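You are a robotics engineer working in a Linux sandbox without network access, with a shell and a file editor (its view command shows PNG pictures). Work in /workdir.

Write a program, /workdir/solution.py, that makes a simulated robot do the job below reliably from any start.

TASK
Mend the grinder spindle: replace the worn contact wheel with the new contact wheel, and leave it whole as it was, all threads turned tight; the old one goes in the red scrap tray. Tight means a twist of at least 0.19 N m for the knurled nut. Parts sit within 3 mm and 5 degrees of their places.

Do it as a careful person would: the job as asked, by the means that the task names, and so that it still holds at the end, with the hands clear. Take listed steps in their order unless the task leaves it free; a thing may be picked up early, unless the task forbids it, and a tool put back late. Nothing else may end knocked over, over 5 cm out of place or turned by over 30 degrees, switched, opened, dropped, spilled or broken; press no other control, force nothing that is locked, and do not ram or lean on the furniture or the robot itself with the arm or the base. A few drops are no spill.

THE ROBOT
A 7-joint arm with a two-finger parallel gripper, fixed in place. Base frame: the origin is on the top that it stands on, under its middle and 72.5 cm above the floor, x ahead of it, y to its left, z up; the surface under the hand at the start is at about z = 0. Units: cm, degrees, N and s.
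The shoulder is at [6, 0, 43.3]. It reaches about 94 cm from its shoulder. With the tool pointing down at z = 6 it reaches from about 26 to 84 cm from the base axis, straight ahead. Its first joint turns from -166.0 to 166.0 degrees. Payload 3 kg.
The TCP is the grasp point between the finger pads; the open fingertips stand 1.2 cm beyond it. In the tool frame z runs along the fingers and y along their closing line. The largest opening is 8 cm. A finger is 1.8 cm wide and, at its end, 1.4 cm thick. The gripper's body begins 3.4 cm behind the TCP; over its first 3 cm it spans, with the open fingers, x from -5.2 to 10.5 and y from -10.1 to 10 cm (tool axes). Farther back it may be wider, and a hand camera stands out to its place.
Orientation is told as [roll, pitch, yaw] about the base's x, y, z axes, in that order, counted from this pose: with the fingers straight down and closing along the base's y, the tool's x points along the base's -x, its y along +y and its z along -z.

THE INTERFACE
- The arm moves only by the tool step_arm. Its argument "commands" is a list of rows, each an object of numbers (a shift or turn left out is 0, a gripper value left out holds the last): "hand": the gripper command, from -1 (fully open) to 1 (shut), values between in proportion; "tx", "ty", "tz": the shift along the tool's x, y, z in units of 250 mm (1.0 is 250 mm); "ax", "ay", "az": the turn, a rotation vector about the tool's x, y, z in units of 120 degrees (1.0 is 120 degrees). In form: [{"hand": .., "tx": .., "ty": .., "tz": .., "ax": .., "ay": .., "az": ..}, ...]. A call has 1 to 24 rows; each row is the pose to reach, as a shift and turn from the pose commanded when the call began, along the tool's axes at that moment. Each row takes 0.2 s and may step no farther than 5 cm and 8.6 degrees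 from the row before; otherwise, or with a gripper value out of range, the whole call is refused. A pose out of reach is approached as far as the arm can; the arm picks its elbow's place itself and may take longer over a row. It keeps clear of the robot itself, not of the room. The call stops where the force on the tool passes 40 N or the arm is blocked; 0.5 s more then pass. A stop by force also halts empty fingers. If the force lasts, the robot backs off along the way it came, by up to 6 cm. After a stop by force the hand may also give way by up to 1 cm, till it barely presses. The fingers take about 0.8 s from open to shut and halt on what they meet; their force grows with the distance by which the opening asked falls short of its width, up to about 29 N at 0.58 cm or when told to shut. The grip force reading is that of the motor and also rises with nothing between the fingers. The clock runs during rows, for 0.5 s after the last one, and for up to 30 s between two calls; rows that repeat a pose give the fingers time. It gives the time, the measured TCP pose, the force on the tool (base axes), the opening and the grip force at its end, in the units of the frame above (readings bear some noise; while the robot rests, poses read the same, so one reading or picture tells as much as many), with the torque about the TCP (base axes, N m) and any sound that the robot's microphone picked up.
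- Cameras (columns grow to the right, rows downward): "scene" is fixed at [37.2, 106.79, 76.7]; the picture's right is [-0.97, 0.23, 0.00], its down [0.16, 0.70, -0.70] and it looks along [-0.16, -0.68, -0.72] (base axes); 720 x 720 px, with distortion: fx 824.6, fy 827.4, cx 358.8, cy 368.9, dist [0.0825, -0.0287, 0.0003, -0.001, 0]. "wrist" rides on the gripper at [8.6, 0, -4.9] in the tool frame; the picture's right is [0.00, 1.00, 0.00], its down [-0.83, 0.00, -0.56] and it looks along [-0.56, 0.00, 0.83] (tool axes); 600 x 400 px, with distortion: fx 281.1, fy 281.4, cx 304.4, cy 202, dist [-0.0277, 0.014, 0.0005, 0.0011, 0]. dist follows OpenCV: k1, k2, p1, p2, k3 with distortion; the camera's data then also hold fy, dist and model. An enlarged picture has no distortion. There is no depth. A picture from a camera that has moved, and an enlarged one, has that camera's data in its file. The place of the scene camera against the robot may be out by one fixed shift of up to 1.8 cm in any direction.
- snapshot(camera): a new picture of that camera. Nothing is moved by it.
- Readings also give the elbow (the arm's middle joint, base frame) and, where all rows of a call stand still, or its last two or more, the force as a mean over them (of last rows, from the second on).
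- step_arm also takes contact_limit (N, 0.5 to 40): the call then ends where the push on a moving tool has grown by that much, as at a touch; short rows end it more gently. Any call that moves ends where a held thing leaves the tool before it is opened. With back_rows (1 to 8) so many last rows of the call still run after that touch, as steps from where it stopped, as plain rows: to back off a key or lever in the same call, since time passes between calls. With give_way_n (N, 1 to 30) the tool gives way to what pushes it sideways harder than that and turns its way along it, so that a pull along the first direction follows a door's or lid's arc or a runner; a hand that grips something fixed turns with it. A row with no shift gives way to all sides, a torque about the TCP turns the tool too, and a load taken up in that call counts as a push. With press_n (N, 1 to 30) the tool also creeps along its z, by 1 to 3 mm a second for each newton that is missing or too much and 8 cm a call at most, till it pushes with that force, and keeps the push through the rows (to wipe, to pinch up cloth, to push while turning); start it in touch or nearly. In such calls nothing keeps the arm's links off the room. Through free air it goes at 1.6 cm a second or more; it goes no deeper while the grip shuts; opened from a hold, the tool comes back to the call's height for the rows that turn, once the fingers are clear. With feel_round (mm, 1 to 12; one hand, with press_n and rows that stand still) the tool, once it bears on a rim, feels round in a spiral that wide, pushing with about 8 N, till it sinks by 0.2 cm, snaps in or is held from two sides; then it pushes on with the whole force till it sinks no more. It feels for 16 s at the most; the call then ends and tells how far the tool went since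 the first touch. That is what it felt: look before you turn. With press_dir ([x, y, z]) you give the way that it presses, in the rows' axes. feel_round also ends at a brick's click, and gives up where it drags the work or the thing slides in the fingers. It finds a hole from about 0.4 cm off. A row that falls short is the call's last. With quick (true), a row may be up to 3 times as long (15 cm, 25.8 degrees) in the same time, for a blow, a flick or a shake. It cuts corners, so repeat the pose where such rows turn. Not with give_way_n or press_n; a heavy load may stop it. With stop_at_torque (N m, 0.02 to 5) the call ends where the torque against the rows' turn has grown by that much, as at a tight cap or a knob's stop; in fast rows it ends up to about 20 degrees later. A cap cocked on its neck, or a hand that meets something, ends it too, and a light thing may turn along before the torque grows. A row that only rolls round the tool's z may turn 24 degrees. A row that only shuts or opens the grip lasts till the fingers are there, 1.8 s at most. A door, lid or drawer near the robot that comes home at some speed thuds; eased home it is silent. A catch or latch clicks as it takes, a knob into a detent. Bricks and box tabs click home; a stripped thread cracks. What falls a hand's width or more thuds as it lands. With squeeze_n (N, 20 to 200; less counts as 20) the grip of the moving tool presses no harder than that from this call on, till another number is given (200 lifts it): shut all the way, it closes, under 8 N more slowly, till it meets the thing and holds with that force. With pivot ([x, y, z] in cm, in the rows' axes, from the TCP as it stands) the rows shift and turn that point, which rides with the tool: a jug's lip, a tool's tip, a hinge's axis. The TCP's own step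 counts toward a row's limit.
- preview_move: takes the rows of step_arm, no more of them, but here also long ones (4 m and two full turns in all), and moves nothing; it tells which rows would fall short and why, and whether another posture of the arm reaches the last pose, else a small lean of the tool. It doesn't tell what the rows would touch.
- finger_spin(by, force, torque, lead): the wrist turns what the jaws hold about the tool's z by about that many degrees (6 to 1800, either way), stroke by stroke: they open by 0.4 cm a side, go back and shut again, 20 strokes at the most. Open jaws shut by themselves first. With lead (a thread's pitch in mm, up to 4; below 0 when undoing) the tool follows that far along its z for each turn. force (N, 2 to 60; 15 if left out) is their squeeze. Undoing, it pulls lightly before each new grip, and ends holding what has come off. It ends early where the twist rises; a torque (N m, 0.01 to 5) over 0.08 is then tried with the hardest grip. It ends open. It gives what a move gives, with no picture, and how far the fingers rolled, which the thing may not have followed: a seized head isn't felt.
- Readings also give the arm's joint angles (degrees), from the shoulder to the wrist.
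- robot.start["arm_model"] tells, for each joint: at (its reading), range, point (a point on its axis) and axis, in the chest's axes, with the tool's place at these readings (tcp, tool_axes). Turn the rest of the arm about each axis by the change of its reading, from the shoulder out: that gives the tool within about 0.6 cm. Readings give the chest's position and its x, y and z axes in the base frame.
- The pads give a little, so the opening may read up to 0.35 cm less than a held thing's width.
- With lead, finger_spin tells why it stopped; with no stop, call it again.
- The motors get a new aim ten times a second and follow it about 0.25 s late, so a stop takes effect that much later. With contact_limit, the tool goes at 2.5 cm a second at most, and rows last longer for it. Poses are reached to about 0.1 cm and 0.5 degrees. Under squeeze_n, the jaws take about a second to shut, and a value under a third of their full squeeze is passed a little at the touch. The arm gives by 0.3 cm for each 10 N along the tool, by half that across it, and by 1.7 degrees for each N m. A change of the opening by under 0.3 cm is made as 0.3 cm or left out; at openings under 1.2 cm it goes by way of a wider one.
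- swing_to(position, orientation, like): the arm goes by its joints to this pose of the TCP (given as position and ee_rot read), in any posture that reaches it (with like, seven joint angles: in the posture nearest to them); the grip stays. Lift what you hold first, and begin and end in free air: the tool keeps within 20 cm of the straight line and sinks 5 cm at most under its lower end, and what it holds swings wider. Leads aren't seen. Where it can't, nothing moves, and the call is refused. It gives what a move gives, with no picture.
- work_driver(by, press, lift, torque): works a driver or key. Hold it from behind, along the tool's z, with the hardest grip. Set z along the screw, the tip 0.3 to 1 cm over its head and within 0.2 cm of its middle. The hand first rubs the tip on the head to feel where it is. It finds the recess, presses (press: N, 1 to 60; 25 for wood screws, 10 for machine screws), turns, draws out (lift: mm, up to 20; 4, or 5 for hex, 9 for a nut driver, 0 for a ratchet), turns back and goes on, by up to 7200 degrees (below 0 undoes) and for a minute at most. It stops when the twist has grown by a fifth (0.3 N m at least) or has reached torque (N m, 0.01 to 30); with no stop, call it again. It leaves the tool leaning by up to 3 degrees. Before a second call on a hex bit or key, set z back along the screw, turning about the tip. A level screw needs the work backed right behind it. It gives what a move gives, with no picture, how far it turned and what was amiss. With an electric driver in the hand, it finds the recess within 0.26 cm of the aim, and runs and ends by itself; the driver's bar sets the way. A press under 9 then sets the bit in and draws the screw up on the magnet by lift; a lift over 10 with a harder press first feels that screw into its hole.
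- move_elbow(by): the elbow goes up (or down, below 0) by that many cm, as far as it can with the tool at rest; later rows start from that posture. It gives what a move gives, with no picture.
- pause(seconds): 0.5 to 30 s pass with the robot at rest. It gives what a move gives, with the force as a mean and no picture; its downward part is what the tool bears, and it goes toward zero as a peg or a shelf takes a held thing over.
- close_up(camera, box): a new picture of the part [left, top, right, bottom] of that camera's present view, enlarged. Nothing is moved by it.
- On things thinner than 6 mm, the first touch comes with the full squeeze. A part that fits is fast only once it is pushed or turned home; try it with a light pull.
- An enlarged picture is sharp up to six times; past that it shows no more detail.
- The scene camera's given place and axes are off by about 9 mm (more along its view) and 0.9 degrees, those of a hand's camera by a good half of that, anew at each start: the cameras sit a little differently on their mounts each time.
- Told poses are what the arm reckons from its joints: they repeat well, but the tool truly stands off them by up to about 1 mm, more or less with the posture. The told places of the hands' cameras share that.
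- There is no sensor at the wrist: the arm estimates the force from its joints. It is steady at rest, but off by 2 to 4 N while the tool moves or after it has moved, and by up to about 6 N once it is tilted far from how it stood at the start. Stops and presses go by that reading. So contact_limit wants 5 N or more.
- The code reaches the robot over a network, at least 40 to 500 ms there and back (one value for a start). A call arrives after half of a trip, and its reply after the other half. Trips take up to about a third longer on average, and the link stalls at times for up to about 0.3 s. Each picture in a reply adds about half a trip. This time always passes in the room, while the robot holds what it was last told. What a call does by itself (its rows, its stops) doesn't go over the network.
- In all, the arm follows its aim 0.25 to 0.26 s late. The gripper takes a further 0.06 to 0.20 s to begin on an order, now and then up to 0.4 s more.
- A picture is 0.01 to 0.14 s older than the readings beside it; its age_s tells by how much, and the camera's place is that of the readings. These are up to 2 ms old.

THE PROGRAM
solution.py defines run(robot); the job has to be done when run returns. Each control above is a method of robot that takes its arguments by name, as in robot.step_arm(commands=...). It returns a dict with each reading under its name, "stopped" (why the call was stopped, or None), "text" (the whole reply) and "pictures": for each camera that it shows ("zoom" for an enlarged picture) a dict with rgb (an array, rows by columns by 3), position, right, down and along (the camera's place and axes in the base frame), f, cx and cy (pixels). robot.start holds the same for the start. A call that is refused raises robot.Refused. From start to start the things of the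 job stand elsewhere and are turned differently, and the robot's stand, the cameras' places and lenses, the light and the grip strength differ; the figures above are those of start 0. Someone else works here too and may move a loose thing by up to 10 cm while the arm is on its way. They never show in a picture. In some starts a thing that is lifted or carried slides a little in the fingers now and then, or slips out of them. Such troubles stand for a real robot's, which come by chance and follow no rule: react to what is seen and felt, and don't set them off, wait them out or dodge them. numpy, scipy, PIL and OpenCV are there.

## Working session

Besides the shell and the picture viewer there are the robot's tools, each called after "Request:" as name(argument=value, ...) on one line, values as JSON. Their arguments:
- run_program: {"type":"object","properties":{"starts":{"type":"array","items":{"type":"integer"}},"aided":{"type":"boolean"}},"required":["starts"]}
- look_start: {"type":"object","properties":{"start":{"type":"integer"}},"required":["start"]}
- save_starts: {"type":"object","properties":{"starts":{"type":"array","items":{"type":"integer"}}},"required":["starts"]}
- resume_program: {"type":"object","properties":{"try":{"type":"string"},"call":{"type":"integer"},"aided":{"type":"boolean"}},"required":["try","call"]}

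Start 0 reads:
clock: 0.0
position: [46.1, 15.1, 42.35]
ee_rot: [0.0, 0.0, 0.1]
contact_force: [0.0, 0.0, 0.0]
wrist_torque: [0.0, 0.0, 0.0]
gripper_width: 8.0
grip_force: 0.1
joint angles: [19.1, -20.1, 1.5, 141.1, 0.6, 58.9, 20.2]
elbow: [2.99, -0.81, 75.8]
chest position: [-0.0, 0.01, 43.29]
chest axes: [[1.0, 0.0004, 0.0], [-0.0004, 1.0, 0.0], [0.0, 0.0, 1.0]]
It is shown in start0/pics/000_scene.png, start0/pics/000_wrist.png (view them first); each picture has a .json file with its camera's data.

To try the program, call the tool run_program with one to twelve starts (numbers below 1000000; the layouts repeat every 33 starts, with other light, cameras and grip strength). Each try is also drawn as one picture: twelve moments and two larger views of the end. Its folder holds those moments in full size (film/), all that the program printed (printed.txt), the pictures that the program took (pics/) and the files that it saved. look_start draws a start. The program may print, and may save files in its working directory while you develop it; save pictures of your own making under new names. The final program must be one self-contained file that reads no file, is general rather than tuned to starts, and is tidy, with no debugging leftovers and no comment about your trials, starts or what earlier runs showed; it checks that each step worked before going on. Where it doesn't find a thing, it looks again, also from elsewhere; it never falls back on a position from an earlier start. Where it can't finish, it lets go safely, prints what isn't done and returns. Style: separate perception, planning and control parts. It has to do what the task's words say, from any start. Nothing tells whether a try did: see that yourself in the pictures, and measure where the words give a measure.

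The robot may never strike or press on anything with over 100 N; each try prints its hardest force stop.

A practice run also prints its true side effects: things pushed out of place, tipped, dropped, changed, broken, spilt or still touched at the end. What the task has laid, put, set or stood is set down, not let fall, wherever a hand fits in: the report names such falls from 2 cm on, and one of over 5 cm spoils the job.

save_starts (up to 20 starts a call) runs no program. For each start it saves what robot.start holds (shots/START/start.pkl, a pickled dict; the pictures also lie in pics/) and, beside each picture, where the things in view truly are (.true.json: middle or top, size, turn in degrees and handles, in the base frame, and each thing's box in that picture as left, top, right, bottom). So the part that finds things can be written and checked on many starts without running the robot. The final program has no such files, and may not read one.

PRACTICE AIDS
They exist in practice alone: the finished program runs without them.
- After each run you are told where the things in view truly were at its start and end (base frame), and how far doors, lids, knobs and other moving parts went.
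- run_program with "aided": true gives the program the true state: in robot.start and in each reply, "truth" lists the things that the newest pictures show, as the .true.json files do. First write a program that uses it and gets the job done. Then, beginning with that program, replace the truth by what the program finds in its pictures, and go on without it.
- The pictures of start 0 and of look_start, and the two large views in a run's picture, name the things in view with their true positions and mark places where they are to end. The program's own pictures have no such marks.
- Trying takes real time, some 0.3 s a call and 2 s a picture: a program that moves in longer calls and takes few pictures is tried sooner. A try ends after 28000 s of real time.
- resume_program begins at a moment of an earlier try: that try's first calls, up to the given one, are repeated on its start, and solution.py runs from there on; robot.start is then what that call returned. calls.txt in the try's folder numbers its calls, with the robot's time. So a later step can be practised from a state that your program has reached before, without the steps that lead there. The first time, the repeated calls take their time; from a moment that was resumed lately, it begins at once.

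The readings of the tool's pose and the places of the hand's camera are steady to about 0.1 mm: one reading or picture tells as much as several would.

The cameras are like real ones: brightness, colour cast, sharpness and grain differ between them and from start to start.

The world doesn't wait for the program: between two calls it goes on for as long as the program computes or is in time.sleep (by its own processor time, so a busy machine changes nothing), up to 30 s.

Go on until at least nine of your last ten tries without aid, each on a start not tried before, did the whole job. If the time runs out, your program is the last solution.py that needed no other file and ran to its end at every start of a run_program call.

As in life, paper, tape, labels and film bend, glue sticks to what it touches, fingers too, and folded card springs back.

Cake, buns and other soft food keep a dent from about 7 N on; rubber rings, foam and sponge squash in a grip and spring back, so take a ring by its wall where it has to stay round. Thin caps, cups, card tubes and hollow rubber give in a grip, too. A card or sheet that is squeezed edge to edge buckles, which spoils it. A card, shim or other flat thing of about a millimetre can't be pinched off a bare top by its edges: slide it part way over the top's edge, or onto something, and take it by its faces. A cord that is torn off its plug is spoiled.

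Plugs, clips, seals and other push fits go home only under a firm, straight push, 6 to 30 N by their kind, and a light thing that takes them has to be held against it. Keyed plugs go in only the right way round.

```bash
cd /workdir; ls -laR . | head -50; cat start0/pics/*.json; nproc; python3 -V
```

```text
.:
total 16
drwxr-xr-x  4 agent agent 4096 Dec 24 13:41 .
drwxr-xr-x 22 root  root  4096 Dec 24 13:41 ..
drwxr-xr-x  2 agent agent 4096 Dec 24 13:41 pics
drwxr-xr-x  3 agent agent 4096 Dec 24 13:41 start0

./pics:
total 8
drwxr-xr-x 2 agent agent 4096 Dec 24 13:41 .
drwxr-xr-x 4 agent agent 4096 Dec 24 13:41 ..

./start0:
total 12
drwxr-xr-x 3 agent agent 4096 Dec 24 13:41 .
drwxr-xr-x 4 agent agent 4096 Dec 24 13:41 ..
drwxr-xr-x 2 agent agent 4096 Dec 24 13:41 pics

./start0/pics:
total 1008
drwxr-xr-x 2 agent agent   4096 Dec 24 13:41 .
drwxr-xr-x 3 agent agent   4096 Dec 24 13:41 ..
-rw-r--r-- 1 agent agent    272 Jan  1  1970 000_scene.json
-rw-r--r-- 1 agent agent 728288 Jan  1  1970 000_scene.png
-rw-r--r-- 1 agent agent    266 Jan  1  1970 000_wrist.json
-rw-r--r-- 1 agent agent 286523 Jan  1  1970 000_wrist.png
{"position": [37.2, 106.79, 76.7], "right": [-0.9737, 0.2278, 0.0], "down": [0.1632, 0.6977, -0.6976], "along": [-0.1589, -0.6792, -0.7165], "f": 824.6, "cx": 358.8, "cy": 368.9, "fy": 827.4, "dist": [0.0825, -0.0287, 0.0003, -0.001, 0], "model": "radial", "age_s": 0.052}{"position": [37.45, 15.13, 47.22], "right": [-0.001, 1.0, 0.0001], "down": [0.827, 0.0008, 0.5621], "along": [0.5621, 0.0007, -0.827], "f": 281.1, "cx": 304.4, "cy": 202.0, "fy": 281.4, "dist": [-0.0277, 0.014, 0.0005, 0.0011, 0], "model": "radial", "age_s": 0.043}2
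Python 3.13.15
```

View /workdir/start0/pics/000_scene.png

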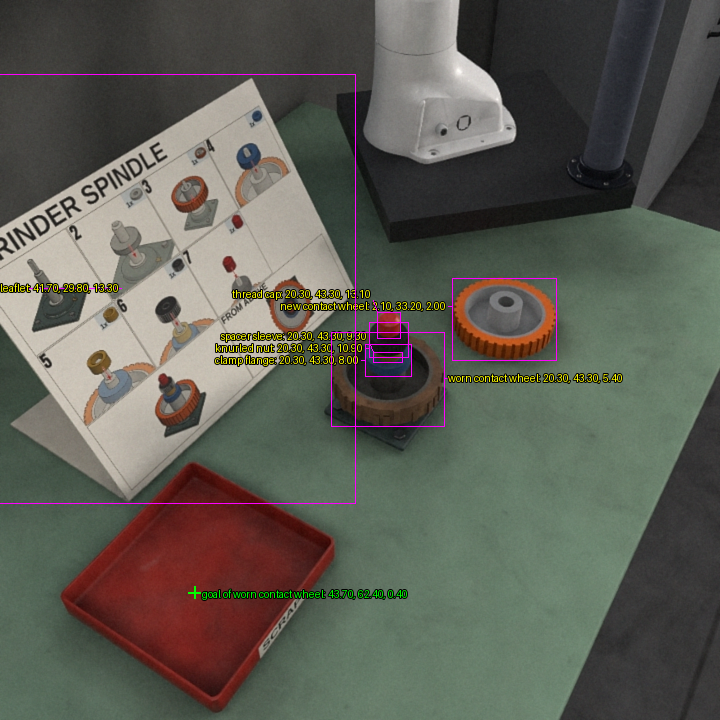

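View /workdir/start0/pics/000_wrist.png

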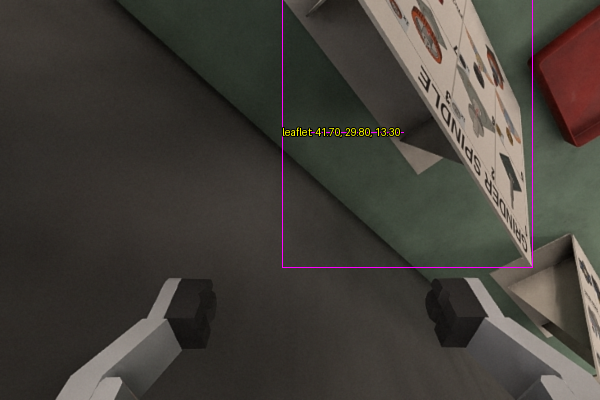

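Request:
save_starts(starts=[0,1,2,3,4,5,6,7,8,9,10,11,12,13,14,15,16,17,18,19])

```text
shots/0: start.pkl, pics/000_scene.true.json, pics/000_wrist.true.json
shots/1: start.pkl, pics/000_scene.true.json, pics/000_wrist.true.json
shots/2: start.pkl, pics/000_scene.true.json, pics/000_wrist.true.json
shots/3: start.pkl, pics/000_scene.true.json, pics/000_wrist.true.json
shots/4: start.pkl, pics/000_scene.true.json, pics/000_wrist.true.json
shots/5: start.pkl, pics/000_scene.true.json, pics/000_wrist.true.json
shots/6: start.pkl, pics/000_scene.true.json, pics/000_wrist.true.json
shots/7: start.pkl, pics/000_scene.true.json, pics/000_wrist.true.json
shots/8: start.pkl, pics/000_scene.true.json, pics/000_wrist.true.json
shots/9: start.pkl, pics/000_scene.true.json, pics/000_wrist.true.json
shots/10: start.pkl, pics/000_scene.true.json, pics/000_wrist.true.json
shots/11: start.pkl, pics/000_scene.true.json, pics/000_wrist.true.json
shots/12: start.pkl, pics/000_scene.true.json, pics/000_wrist.true.json
shots/13: start.pkl, pics/000_scene.true.json, pics/000_wrist.true.json
shots/14: start.pkl, pics/000_scene.true.json, pics/000_wrist.true.json
shots/15: start.pkl, pics/000_scene.true.json, pics/000_wrist.true.json
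shots/16: start.pkl, pics/000_scene.true.json, pics/000_wrist.true.json
shots/17: start.pkl, pics/000_scene.true.json, pics/000_wrist.true.json
shots/18: start.pkl, pics/000_scene.true.json, pics/000_wrist.true.json
shots/19: start.pkl, pics/000_scene.true.json, pics/000_wrist.true.json
```

Request:
look_start(start=1)

```text
clock: 0.0
position: [10.04, 41.17, 33.5]
ee_rot: [0.0, 0.0, 0.0]
contact_force: [0.0, 0.0, 0.0]
wrist_torque: [0.0, 0.0, 0.0]
gripper_width: 8.01
grip_force: 0.1
joint angles: [74.2, -15.1, 10.4, 150.6, 3.9, 44.3, 81.5]
elbow: [4.49, -0.01, 75.9]
chest position: [-0.0, -0.01, 43.29]
chest axes: [[1.0, 0.0, 0.0], [0.0, 1.0, 0.0], [0.0, 0.0, 1.0]]
pictures: runs/002_start1/pics/000_scene.png, runs/002_start1/pics/000_wrist.png
```

Request:
save_starts(starts=[20,21,22,23,24,25,26,27,28,29,30,31,32])

```text
shots/20: start.pkl, pics/000_scene.true.json, pics/000_wrist.true.json
shots/21: start.pkl, pics/000_scene.true.json, pics/000_wrist.true.json
shots/22: start.pkl, pics/000_scene.true.json, pics/000_wrist.true.json
shots/23: start.pkl, pics/000_scene.true.json, pics/000_wrist.true.json
shots/24: start.pkl, pics/000_scene.true.json, pics/000_wrist.true.json
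shots/25: start.pkl, pics/000_scene.true.json, pics/000_wrist.true.json
shots/26: start.pkl, pics/000_scene.true.json, pics/000_wrist.true.json
shots/27: start.pkl, pics/000_scene.true.json, pics/000_wrist.true.json
shots/28: start.pkl, pics/000_scene.true.json, pics/000_wrist.true.json
shots/29: start.pkl, pics/000_scene.true.json, pics/000_wrist.true.json
shots/30: start.pkl, pics/000_scene.true.json, pics/000_wrist.true.json
shots/31: start.pkl, pics/000_scene.true.json, pics/000_wrist.true.json
shots/32: start.pkl, pics/000_scene.true.json, pics/000_wrist.true.json
```

```bash
cd /workdir; ls shots/0 shots/0/pics; cat shots/0/pics/*.true.json; python3 -c "
import pickle
s=pickle.load(open('shots/0/start.pkl','rb'))
for k,v in s.items():
    if k=='pictures':
        for c,p in v.items(): print(c,{a:(b if a!='rgb' else b.shape) for a,b in p.items()})
    else: print(k,repr(v))
"
```

```text
shots/0:
pics
start.pkl

shots/0/pics:
000_scene.json
000_scene.png
000_scene.true.json
000_wrist.json
000_wrist.png
000_wrist.true.json
{"time_s": 0.0, "things": [{"name": "new contact wheel", "centre": [2.1, 33.2, 2.0], "size": [13.0, 13.0, 4.0], "yaw": -125.0, "tilt": 0, "foot_top_z": [0.0, 4.0], "box": [452, 278, 556, 360]}, {"name": "clamp flange", "centre": [20.3, 43.3, 8.0], "size": [5.2, 5.2, 1.2], "yaw": -135.0, "tilt": 0, "foot_top_z": [7.4, 8.6], "box": [365, 344, 411, 376]}, {"name": "spacer sleeve", "centre": [20.3, 43.3, 9.3], "size": [3.2, 3.2, 1.4], "yaw": -135.0, "tilt": 0, "foot_top_z": [8.6, 10.0], "box": [373, 352, 402, 362]}, {"name": "knurled nut", "centre": [20.3, 43.3, 10.9], "size": [4.2, 4.2, 1.6], "yaw": -135.0, "tilt": 0, "foot_top_z": [10.1, 11.7], "box": [369, 322, 408, 357]}, {"name": "thread cap", "centre": [20.3, 43.3, 13.1], "size": [2.4, 2.4, 2.0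], "yaw": -135.0, "tilt": 0, "foot_top_z": [12.1, 14.1], "box": [377, 312, 400, 338]}, {"name": "worn contact wheel", "centre": [20.3, 43.3, 5.4], "size": [13.0, 13.0, 4.0], "yaw": -135.0, "tilt": 0, "foot_top_z": [3.4, 7.4], "box": [331, 332, 444, 426]}, {"name": "red scrap tray", "top": [43.7, 62.4, 0.4], "size": [18.0, 18.0], "yaw": -135.0}, {"name": "leaflet", "centre": [41.7, 29.8, 13.3], "size": [42.0, 19.3, 26.5], "yaw": -138.0, "tilt": 0, "foot_top_z": [0.0, 26.5], "box": [-14, 74, 355, 503]}]}{"time_s": 0.0, "things": [{"name": "new contact wheel", "centre": [2.1, 33.2, 2.0], "size": [13.0, 13.0, 4.0], "yaw": -125.0, "tilt": 0, "foot_top_z": [0.0, 4.0]}, {"name": "clamp flange", "centre": [20.3, 43.3, 8.0], "size": [5.2, 5.2, 1.2], "yaw": -135.0, "tilt": 0, "foot_top_z": [7.4, 8.6]}, {"name": "spacer sleeve", "centre": [20.3, 43.3, 9.3], "size": [3.2, 3.2, 1.4], "yaw": -135.0, "tilt": 0, "foot_top_z": [8.6, 10.0]}, {"name": "knurled nut", "centre": [20.3, 43.3, 10.9], "size": [4.2, 4.2, 1.6], "yaw": -135.0, "tilt": 0, "foot_top_z": [10.1, 11.7]}, {"name": "thread cap", "centre": [20.3, 43.3, 13.1], "size": [2.4, 2.4, 2.0], "yaw": -135.0, "tilt": 0, "foot_top_z": [12.1, 14.1]}, {"name": "worn contact wheel", "centre": [20.3, 43.3, 5.4], "size": [13.0, 13.0, 4.0], "yaw": -135.0, "tilt": 0, "foot_top_z": [3.4, 7.4]}, {"name": "red scrap tray", "top": [43.7, 62.4, 0.4], "size": [18.0, 18.0], "yaw": -135.0}, {"name": "leaflet", "centre": [41.7, 29.8, 13.3], "size": [42.0, 19.3, 26.5], "yaw": -138.0, "tilt": 0, "foot_top_z": [0.0, 26.5], "box": [282, -2, 532, 267]}]}stopped None
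text 'clock: 0.0\nposition: [46.1, 15.1, 42.35]\nee_rot: [0.0, 0.0, 0.1]\ncontact_force: [0.0, 0.0, 0.0]\nwrist_torque: [0.0, 0.0, 0.0]\ngripper_width: 8.0\ngrip_force: 0.1\njoint angles: [19.1, -20.1, 1.5, 141.1, 0.6, 58.9, 20.2]\nelbow: [2.99, -0.81, 75.8]\nchest position: [-0.0, 0.01, 43.29]\nchest axes: [[1.0, 0.0004, 0.0], [-0.0004, 1.0, 0.0], [0.0, 0.0, 1.0]]'
clock 0.0
position [46.1, 15.1, 42.35]
ee_rot [0.0, 0.0, 0.1]
contact_force [0.0, 0.0, 0.0]
wrist_torque [0.0, 0.0, 0.0]
gripper_width 8.0
grip_force 0.1
joint angles [19.1, -20.1, 1.5, 141.1, 0.6, 58.9, 20.2]
elbow [2.99, -0.81, 75.8]
chest position [-0.0, 0.01, 43.29]
chest axes [[1.0, 0.0004, 0.0], [-0.0004, 1.0, 0.0], [0.0, 0.0, 1.0]]
scene {'position': array([ 37.2 , 106.79,  76.7 ]), 'right': array([-0.9737,  0.2278,  0.    ]), 'down': array([ 0.1632,  0.6977, -0.6976]), 'along': array([-0.1589, -0.6792, -0.7165]), 'f': 824.6, 'cx': 358.8, 'cy': 368.9, 'fy': 827.4, 'dist': array([ 0.0825, -0.0287,  0.0003, -0.001 ,  0.    ]), 'model': 'radial', 'age_s': 0.052, 'rgb': (720, 720, 3)}
wrist {'position': array([37.45, 15.13, 47.22]), 'right': array([-1.e-03,  1.e+00,  1.e-04]), 'down': array([8.270e-01, 8.000e-04, 5.621e-01]), 'along': array([ 5.621e-01,  7.000e-04, -8.270e-01]), 'f': 281.1, 'cx': 304.4, 'cy': 202.0, 'fy': 281.4, 'dist': array([-0.0277,  0.014 ,  0.0005,  0.0011,  0.    ]), 'model': 'radial', 'age_s': 0.043, 'rgb': (400, 600, 3)}
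arm_model {'at': [19.11, -20.07, 1.47, 141.14, 0.56, 58.91, 20.17], 'range': [[-164.0, 164.0], [-99.0, 99.0], [-164.0, 164.0], [6.0, 174.0], [-164.0, 164.0], [-33.0, 179.0], [-209.0, 119.0]], 'point': [[6.0, 0.0, 0.0], [6.0, 0.0, 0.0], [-4.25, -3.55, 29.68], [3.0, -0.81, 32.51], [37.84, 12.08, 19.76], [37.84, 12.08, 19.76], [46.1, 15.12, 9.06]], 'axis': [[0.0, 0.0, 1.0], [-0.3273, 0.9449, 0.0], [-0.3243, -0.1123, 0.9393], [-0.35, 0.9367, -0.0088], [0.8039, 0.2955, -0.5162], [-0.3453, 0.9385, -0.0004], [0.0004, -0.0003, -1.0]], 'slides': [False, False, False, False, False, False, False], 'tcp': [46.11, 15.12, -0.94], 'tool_axes': [[-1.0, -0.0005, -0.0004], [-0.0005, 1.0, -0.0003], [0.0004, -0.0003, -1.0]]}
```

View /workdir/runs/002_start1/pics/000_scene.png

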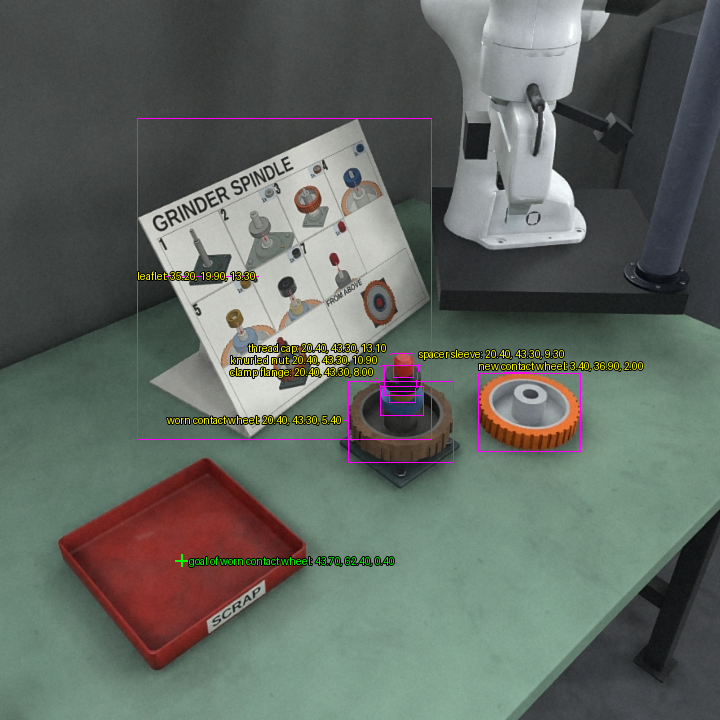

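```bash
cd /workdir; python3 -c "
import pickle,json
for i in range(33):
    s=pickle.load(open(f'shots/{i}/start.pkl','rb'))
    t=json.load(open(f'shots/{i}/pics/000_scene.true.json'))['things']
    print(i,'tcp',s['position'],s['ee_rot'],'cam',s['scene']['position'], round(s['scene']['f']))
    print('    ',' | '.join(f\"{x['name'].split()[0][:4]} {x.get('centre',x.get('top'))} {x['size'] if i<33 else ''} {x['yaw']}\" for x in t if x['name'][:3] in ('new','wor','red','lea')))
    print('    ',' | '.join(f\"{x['name']} {x.get('foot_top_z')} {x['size'][0]}\" for x in t if x['name'][:3] not in ('new','wor','red','lea')))
"
python3 -c "
from PIL import Image
for k in range(3):
    im=Image.new('RGB',(4*480,3*480))
    for j in range(12):
        i=k*12+j
        if i>32: break
        im.paste(Image.open(f'shots/{i}/pics/000_scene.png').resize((480,480),Image.LANCZOS),((j%4)*480,(j//4)*480))
    im.save(f'/tmp/sheet{k}.png')
"
```

```text
Traceback (most recent call last):
  File "<string>", line 6, in <module>
    print(i,'tcp',s['position'],s['ee_rot'],'cam',s['scene']['position'], round(s['scene']['f']))
                                                  ~^^^^^^^^^
KeyError: 'scene'
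```

View /tmp/sheet0.png

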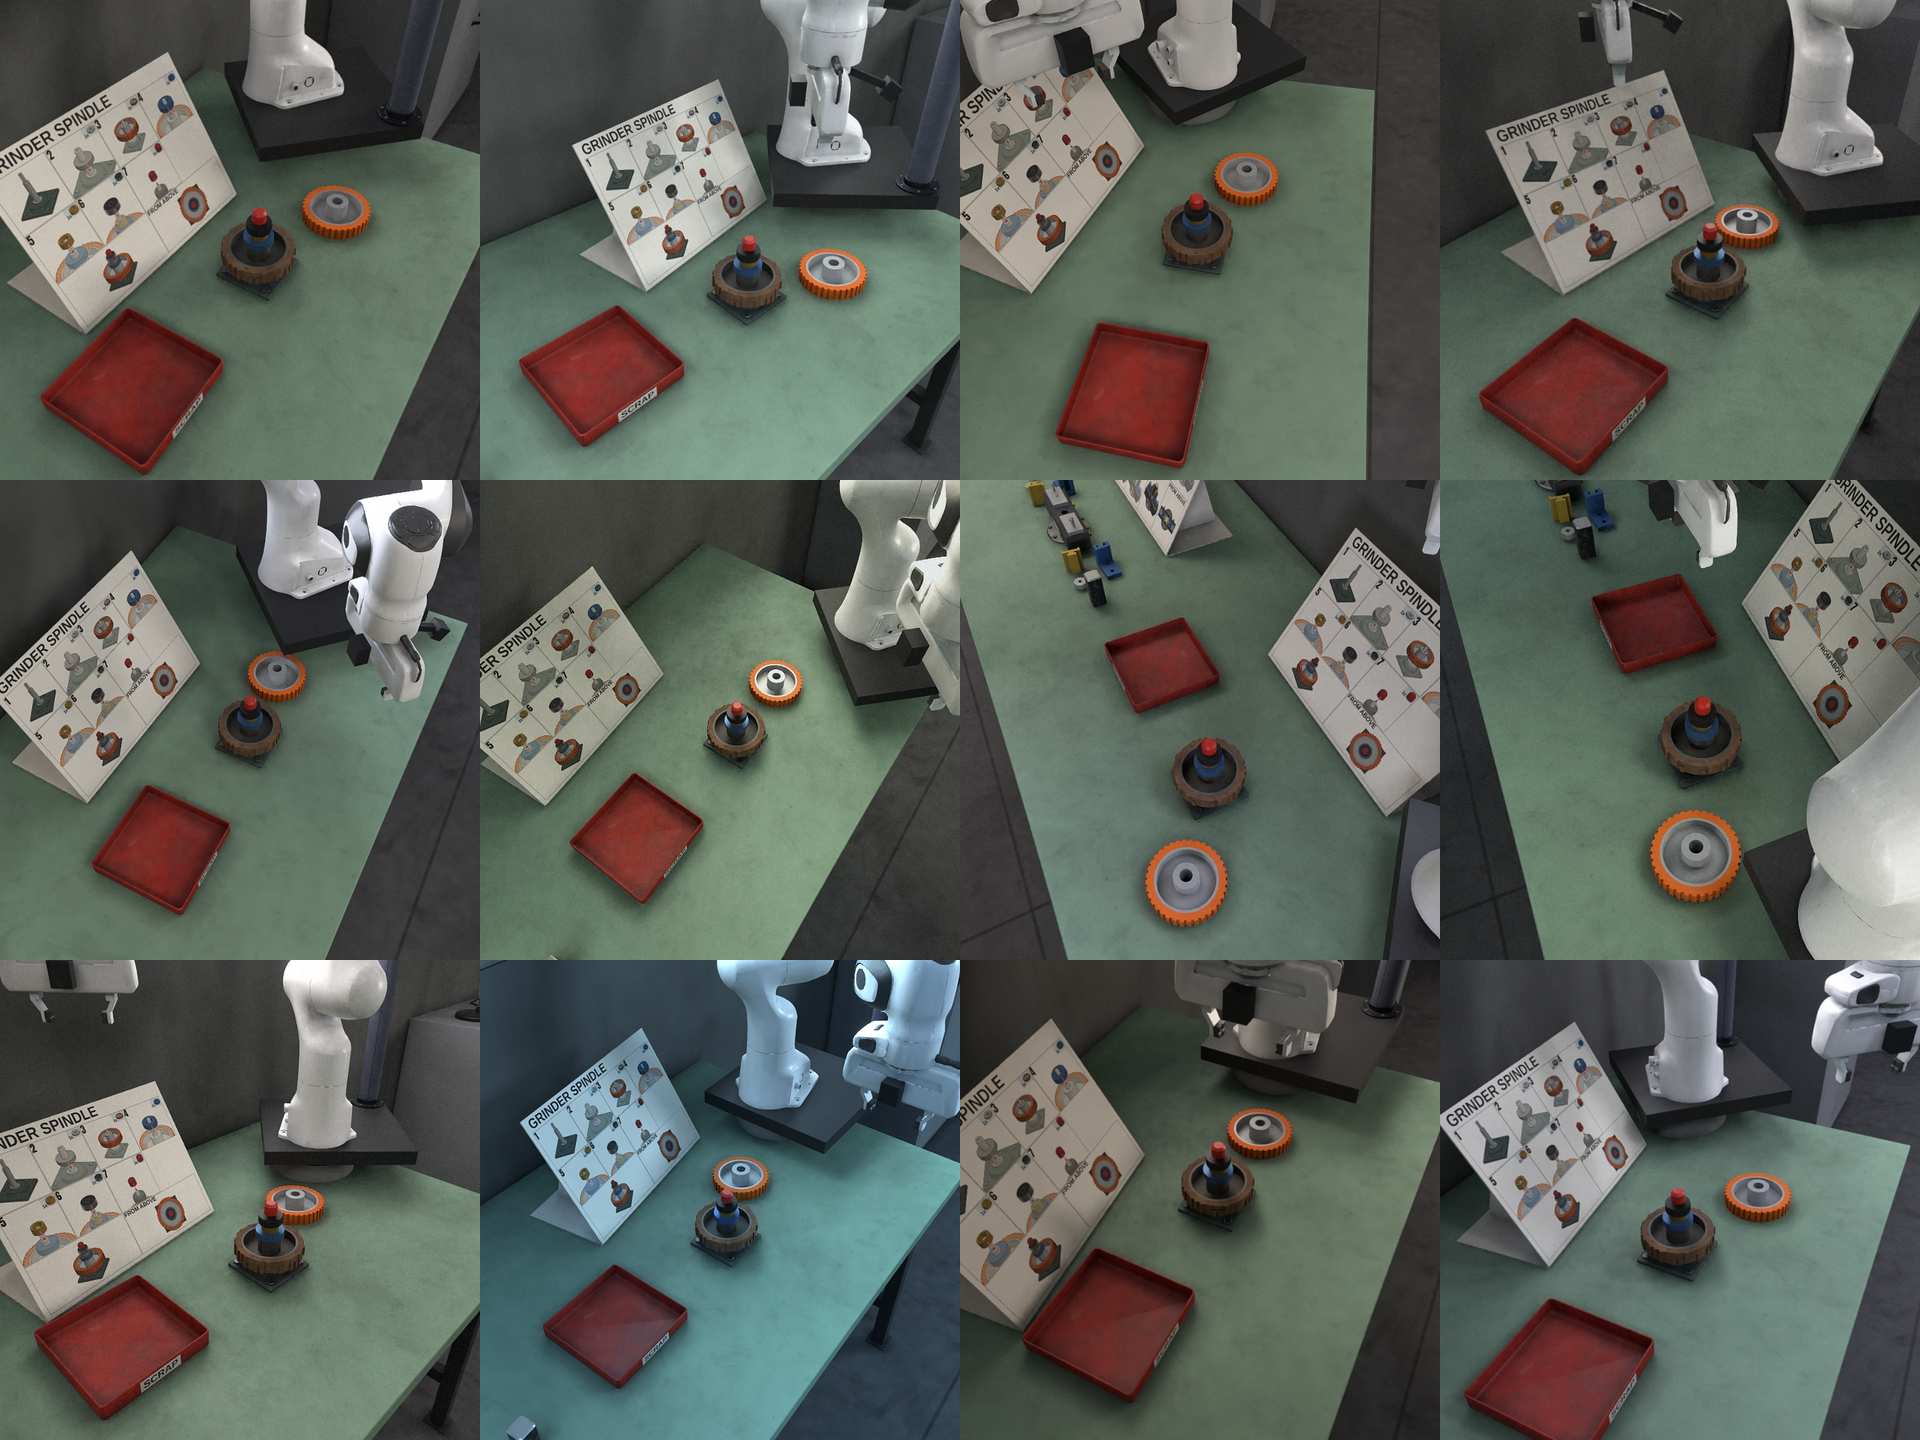

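```bash
cd /workdir; python3 -c "
import pickle,json
for i in range(33):
    s=pickle.load(open(f'shots/{i}/start.pkl','rb'))
    t=json.load(open(f'shots/{i}/pics/000_scene.true.json'))['things']
    c=s['pictures']['scene']
    print(i,'tcp',s['position'],s['ee_rot'][2],'cam',c['position'], round(c['f']), 'sh',s['chest position'][2])
    print('    ',' | '.join(f\"{x['name'].split()[0][:4]} {x.get('centre',x.get('top'))} {x['yaw']:.0f}\" for x in t if x['name'][:3] in ('new','wor','red','lea')))
import collections
d=collections.defaultdict(set)
for i in range(33):
    t=json.load(open(f'shots/{i}/pics/000_scene.true.json'))['things']
    z0=[x for x in t if x['name'][:3]=='new'][0]['foot_top_z'][0]
    for x in t: d[x['name']].add((tuple(x['size']),tuple(round(a-z0,1) for a in x.get('foot_top_z',[]))))
for k,v in d.items(): print(k,v)
"

```

```text
0 tcp [46.1, 15.1, 42.35] 0.1 cam [ 37.2  106.79  76.7 ] 825 sh 43.29
     new [2.1, 33.2, 2.0] -125 | worn [20.3, 43.3, 5.4] -135 | red [43.7, 62.4, 0.4] -135 | leaf [41.7, 29.8, 13.3] -138
1 tcp [10.04, 41.17, 33.5] 0.0 cam [ 23.13 118.46  70.04] 795 sh 43.29
     new [3.4, 36.9, 2.0] -129 | worn [20.4, 43.3, 5.4] -135 | red [43.7, 62.4, 0.4] -135 | leaf [35.2, 19.9, 13.3] -126
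2 tcp [36.41, -39.46, 40.72] 0.1 cam [ 92.5  -56.87  83.01] 806 sh 43.3
     new [31.1, -6.3, 2.0] 107 | worn [39.7, -23.9, 5.4] 135 | red [58.8, -47.2, 0.4] 135 | leaf [13.0, -41.4, 13.3] 122
3 tcp [47.11, 11.58, 34.97] -0.2 cam [ 52.84 104.5   65.57] 838 sh 43.31
     new [22.4, 11.5, 2.0] -115 | worn [34.5, 29.1, 5.4] -135 | red [57.8, 48.2, 0.4] -135 | leaf [49.0, 5.5, 13.3] -142
4 tcp [10.71, 50.23, 32.28] 0.0 cam [ 54.32 110.19 116.11] 962 sh 43.29
     new [16.3, 22.4, 2.0] -104 | worn [27.4, 36.2, 5.4] -135 | red [50.7, 55.3, 0.4] -135
5 tcp [18.13, 38.54, 38.55] 0.0 cam [52.97 75.26 90.09] 677 sh 43.31
     new [29.0, 8.0, 2.0] 20 | worn [41.6, 22.1, 5.4] -135 | red [64.9, 41.2, 0.4] -135
6 tcp [24.23, -34.56, 42.37] 0.0 cam [31.89 33.18 84.42] 760 sh 43.3
     new [44.2, 8.6, 2.0] 134 | worn [46.8, -9.8, 5.4] 135 | red [65.9, -33.1, 0.4] 135 | leaf [23.6, -35.6, 13.3] 134
7 tcp [7.5, -49.26, 31.59] -0.1 cam [33.9  10.82 82.09] 858 sh 43.3
     new [19.1, -18.5, 2.0] 75 | worn [11.2, -35.0, 5.4] 90 | red [8.2, -65.0, 0.4] 90 | red [8.2, -65.0, 1.5] 90 | leaf [-19.3, -42.8, 13.3] 88
8 tcp [31.74, -44.92, 42.34] 0.0 cam [118.08 -19.16  61.09] 741 sh 43.3
     new [23.0, -6.5, 2.0] 157 | worn [43.3, -13.3, 5.4] 135 | red [62.4, -36.6, 0.4] 135 | leaf [35.4, -44.7, 13.3] 143
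9 tcp [29.63, 40.52, 34.56] 0.0 cam [120.95  70.87  99.57] 962 sh 43.29
     new [27.6, 7.6, 2.0] -158 | worn [45.0, 16.2, 5.4] 180 | red [75.0, 13.2, 0.4] 180
10 tcp [47.11, 11.49, 36.71] 0.1 cam [106.53  36.99  79.49] 834 sh 43.31
     new [25.3, 5.9, 2.0] -175 | worn [45.0, 6.2, 5.4] 180 | red [75.0, 3.2, 0.4] 180 | leaf [62.5, -19.7, 13.3] -174
11 tcp [50.44, 12.94, 32.36] 0.0 cam [116.79 -41.    71.27] 838 sh 43.29
     new [37.9, 2.9, 2.0] -13 | worn [46.8, -16.8, 5.4] 135 | red [65.9, -40.2, 0.4] 135
12 tcp [47.6, 29.43, 33.69] 0.0 cam [106.85  35.45  82.27] 862 sh 43.3
     new [25.5, 12.3, 2.0] -167 | worn [45.0, 11.2, 5.4] 180 | red [75.0, 8.2, 0.4] 180
13 tcp [-1.0, 45.79, 38.54] 0.1 cam [ 37.78 119.29  65.01] 828 sh 43.3
     new [5.5, 33.5, 2.0] -139 | worn [20.3, 43.3, 5.4] -135 | red [43.7, 62.4, 0.4] -135
14 tcp [31.98, 38.31, 40.34] 0.1 cam [52.79 87.5  83.17] 874 sh 43.3
     new [22.0, 13.3, 2.0] -163 | worn [41.6, 22.1, 5.4] -135 | red [64.9, 41.2, 0.4] -135
15 tcp [47.27, -10.94, 37.1] -0.1 cam [55.87 82.49 81.3 ] 794 sh 43.29
     new [33.9, 1.3, 2.0] -131 | worn [41.6, 22.1, 5.4] -135 | red [64.9, 41.2, 0.4] -135 | leaf [71.1, 1.2, 13.3] -140
16 tcp [48.21, 9.07, 37.76] 0.1 cam [ 56.28 103.83  62.19] 791 sh 43.29
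     new [26.9, 7.7, 2.0] -112 | worn [34.5, 29.1, 5.4] -135 | red [57.8, 48.2, 0.4] -135 | leaf [64.9, 9.9, 13.3] -137
17 tcp [48.02, 7.0, 33.94] 0.0 cam [134.24 -42.12  89.62] 962 sh 43.29
     new [28.0, 6.1, 2.0] 169 | worn [36.2, -13.3, 5.4] 135 | red [55.3, -36.6, 0.4] 135
18 tcp [30.49, -41.02, 42.3] 0.1 cam [47.61 16.09 84.95] 780 sh 43.29
     new [28.2, -8.6, 2.0] 92 | worn [21.2, -25.0, 5.4] 90 | red [18.2, -55.0, 0.4] 90
19 tcp [36.92, -32.96, 38.6] 0.1 cam [138.54 -38.02  96.15] 962 sh 43.31
     new [24.7, -5.5, 2.0] 112 | worn [43.3, -13.3, 5.4] 135 | red [62.4, -36.6, 0.4] 135 | leaf [25.0, -37.9, 13.3] 141
20 tcp [46.85, 8.79, 35.14] 0.0 cam [84.68 57.31 87.73] 825 sh 43.31
     new [28.2, 11.4, 2.0] -180 | worn [45.0, 16.2, 5.4] 180 | red [75.0, 13.2, 0.4] 180 | leaf [40.0, -16.4, 13.3] -173 | red [75.0, 13.2, 1.5] 180
21 tcp [39.76, -13.06, 38.97] 0.0 cam [113.87 -22.72  75.77] 820 sh 43.29
     new [30.0, 2.9, 2.0] 159 | worn [43.3, -13.3, 5.4] 135 | red [62.4, -36.6, 0.4] 135 | leaf [23.3, -33.3, 13.3] 139
22 tcp [48.51, 27.97, 31.84] 0.0 cam [-33.18  36.74 115.49] 962 sh 43.32
     new [26.4, 8.0, 2.0] -118 | worn [34.5, 29.1, 5.4] -135 | red [57.8, 48.2, 0.4] -135 | leaf [60.7, 6.7, 13.3] -147 | red [57.8, 48.2, 1.5] -135
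23 tcp [47.51, 9.88, 42.62] 0.0 cam [110.14 -33.01  76.73] 688 sh 43.3
     new [34.4, -3.9, 2.0] 141 | worn [39.7, -23.9, 5.4] 135 | red [58.8, -47.2, 0.4] 135
24 tcp [27.53, 43.09, 37.78] -0.1 cam [ 46.94 138.03  97.78] 962 sh 43.3
     new [6.0, 33.9, 2.0] -129 | worn [20.4, 43.3, 5.4] -135 | red [43.7, 62.4, 0.4] -135 | leaf [42.8, 25.6, 13.3] -133 | red [43.7, 62.4, 1.5] -135
25 tcp [6.54, 47.38, 33.45] 0.1 cam [62.23 94.61 79.59] 827 sh 43.31
     new [27.1, 10.1, 2.0] -167 | worn [34.5, 29.1, 5.4] -135 | red [57.8, 48.2, 0.4] -135
26 tcp [44.93, 5.17, 34.81] 0.0 cam [ 39.33 122.46  93.68] 962 sh 43.32
     new [28.9, 4.1, 2.0] -113 | worn [41.6, 22.1, 5.4] -135 | red [64.9, 41.2, 0.4] -135 | leaf [68.7, 5.5, 13.3] -132
27 tcp [28.41, -29.36, 40.09] -0.1 cam [  77.43 -117.33   95.17] 962 sh 43.3
     new [11.1, -28.0, 2.0] 57 | worn [11.2, -45.0, 5.4] 90 | red [8.2, -75.0, 0.4] 90
28 tcp [37.14, -27.7, 35.23] 0.1 cam [104.92 -37.64  73.38] 783 sh 43.3
     new [18.6, -20.8, 2.0] 121 | worn [36.2, -27.4, 5.4] 135 | red [55.3, -50.8, 0.4] 135 | leaf [22.0, -59.2, 13.3] 145
29 tcp [40.32, -27.02, 38.49] 0.1 cam [47.54 50.33 61.61] 764 sh 43.3
     new [32.8, 1.2, 2.0] 153 | worn [39.7, -16.8, 5.4] 135 | red [58.8, -40.2, 0.4] 135 | leaf [18.3, -43.0, 13.3] 125 | red [58.8, -40.2, 1.5] 135
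30 tcp [48.18, 5.5, 35.55] 0.0 cam [104.61  21.48  85.01] 752 sh 43.3
     new [26.2, 12.7, 2.0] 146 | worn [45.0, 16.2, 5.4] 180 | red [75.0, 13.2, 0.4] 180 | leaf [59.4, -15.8, 13.3] 166 | red [75.0, 13.2, 1.5] 180
31 tcp [25.9, 40.29, 41.95] 0.0 cam [ 49.13 103.58  61.92] 843 sh 43.31
     new [24.8, 9.6, 2.0] -149 | worn [41.6, 22.1, 5.4] -135 | red [64.9, 41.2, 0.4] -135
32 tcp [51.81, -1.98, 38.65] 0.0 cam [104.63 -51.69  65.72] 696 sh 43.29
     new [15.1, -15.6, 2.0] 111 | worn [36.2, -20.4, 5.4] 135 | red [55.3, -43.7, 0.4] 135
new contact wheel {((13.0, 13.0, 4.0), (0.0, 4.0))}
clamp flange {((5.2, 5.2, 1.2), (7.4, 8.6))}
spacer sleeve {((3.2, 3.2, 1.4), (8.6, 10.0))}
knurled nut {((4.2, 4.2, 1.6), (10.1, 11.7))}
thread cap {((2.4, 2.4, 2.0), (12.1, 14.1))}
worn contact wheel {((13.0, 13.0, 4.0), (3.4, 7.4))}
red scrap tray {((18.0, 18.0), ()), ((19.0, 19.0, 3.0), (0.0, 3.0))}
leaflet {((42.0, 19.3, 26.5), (0.0, 26.5))}
```

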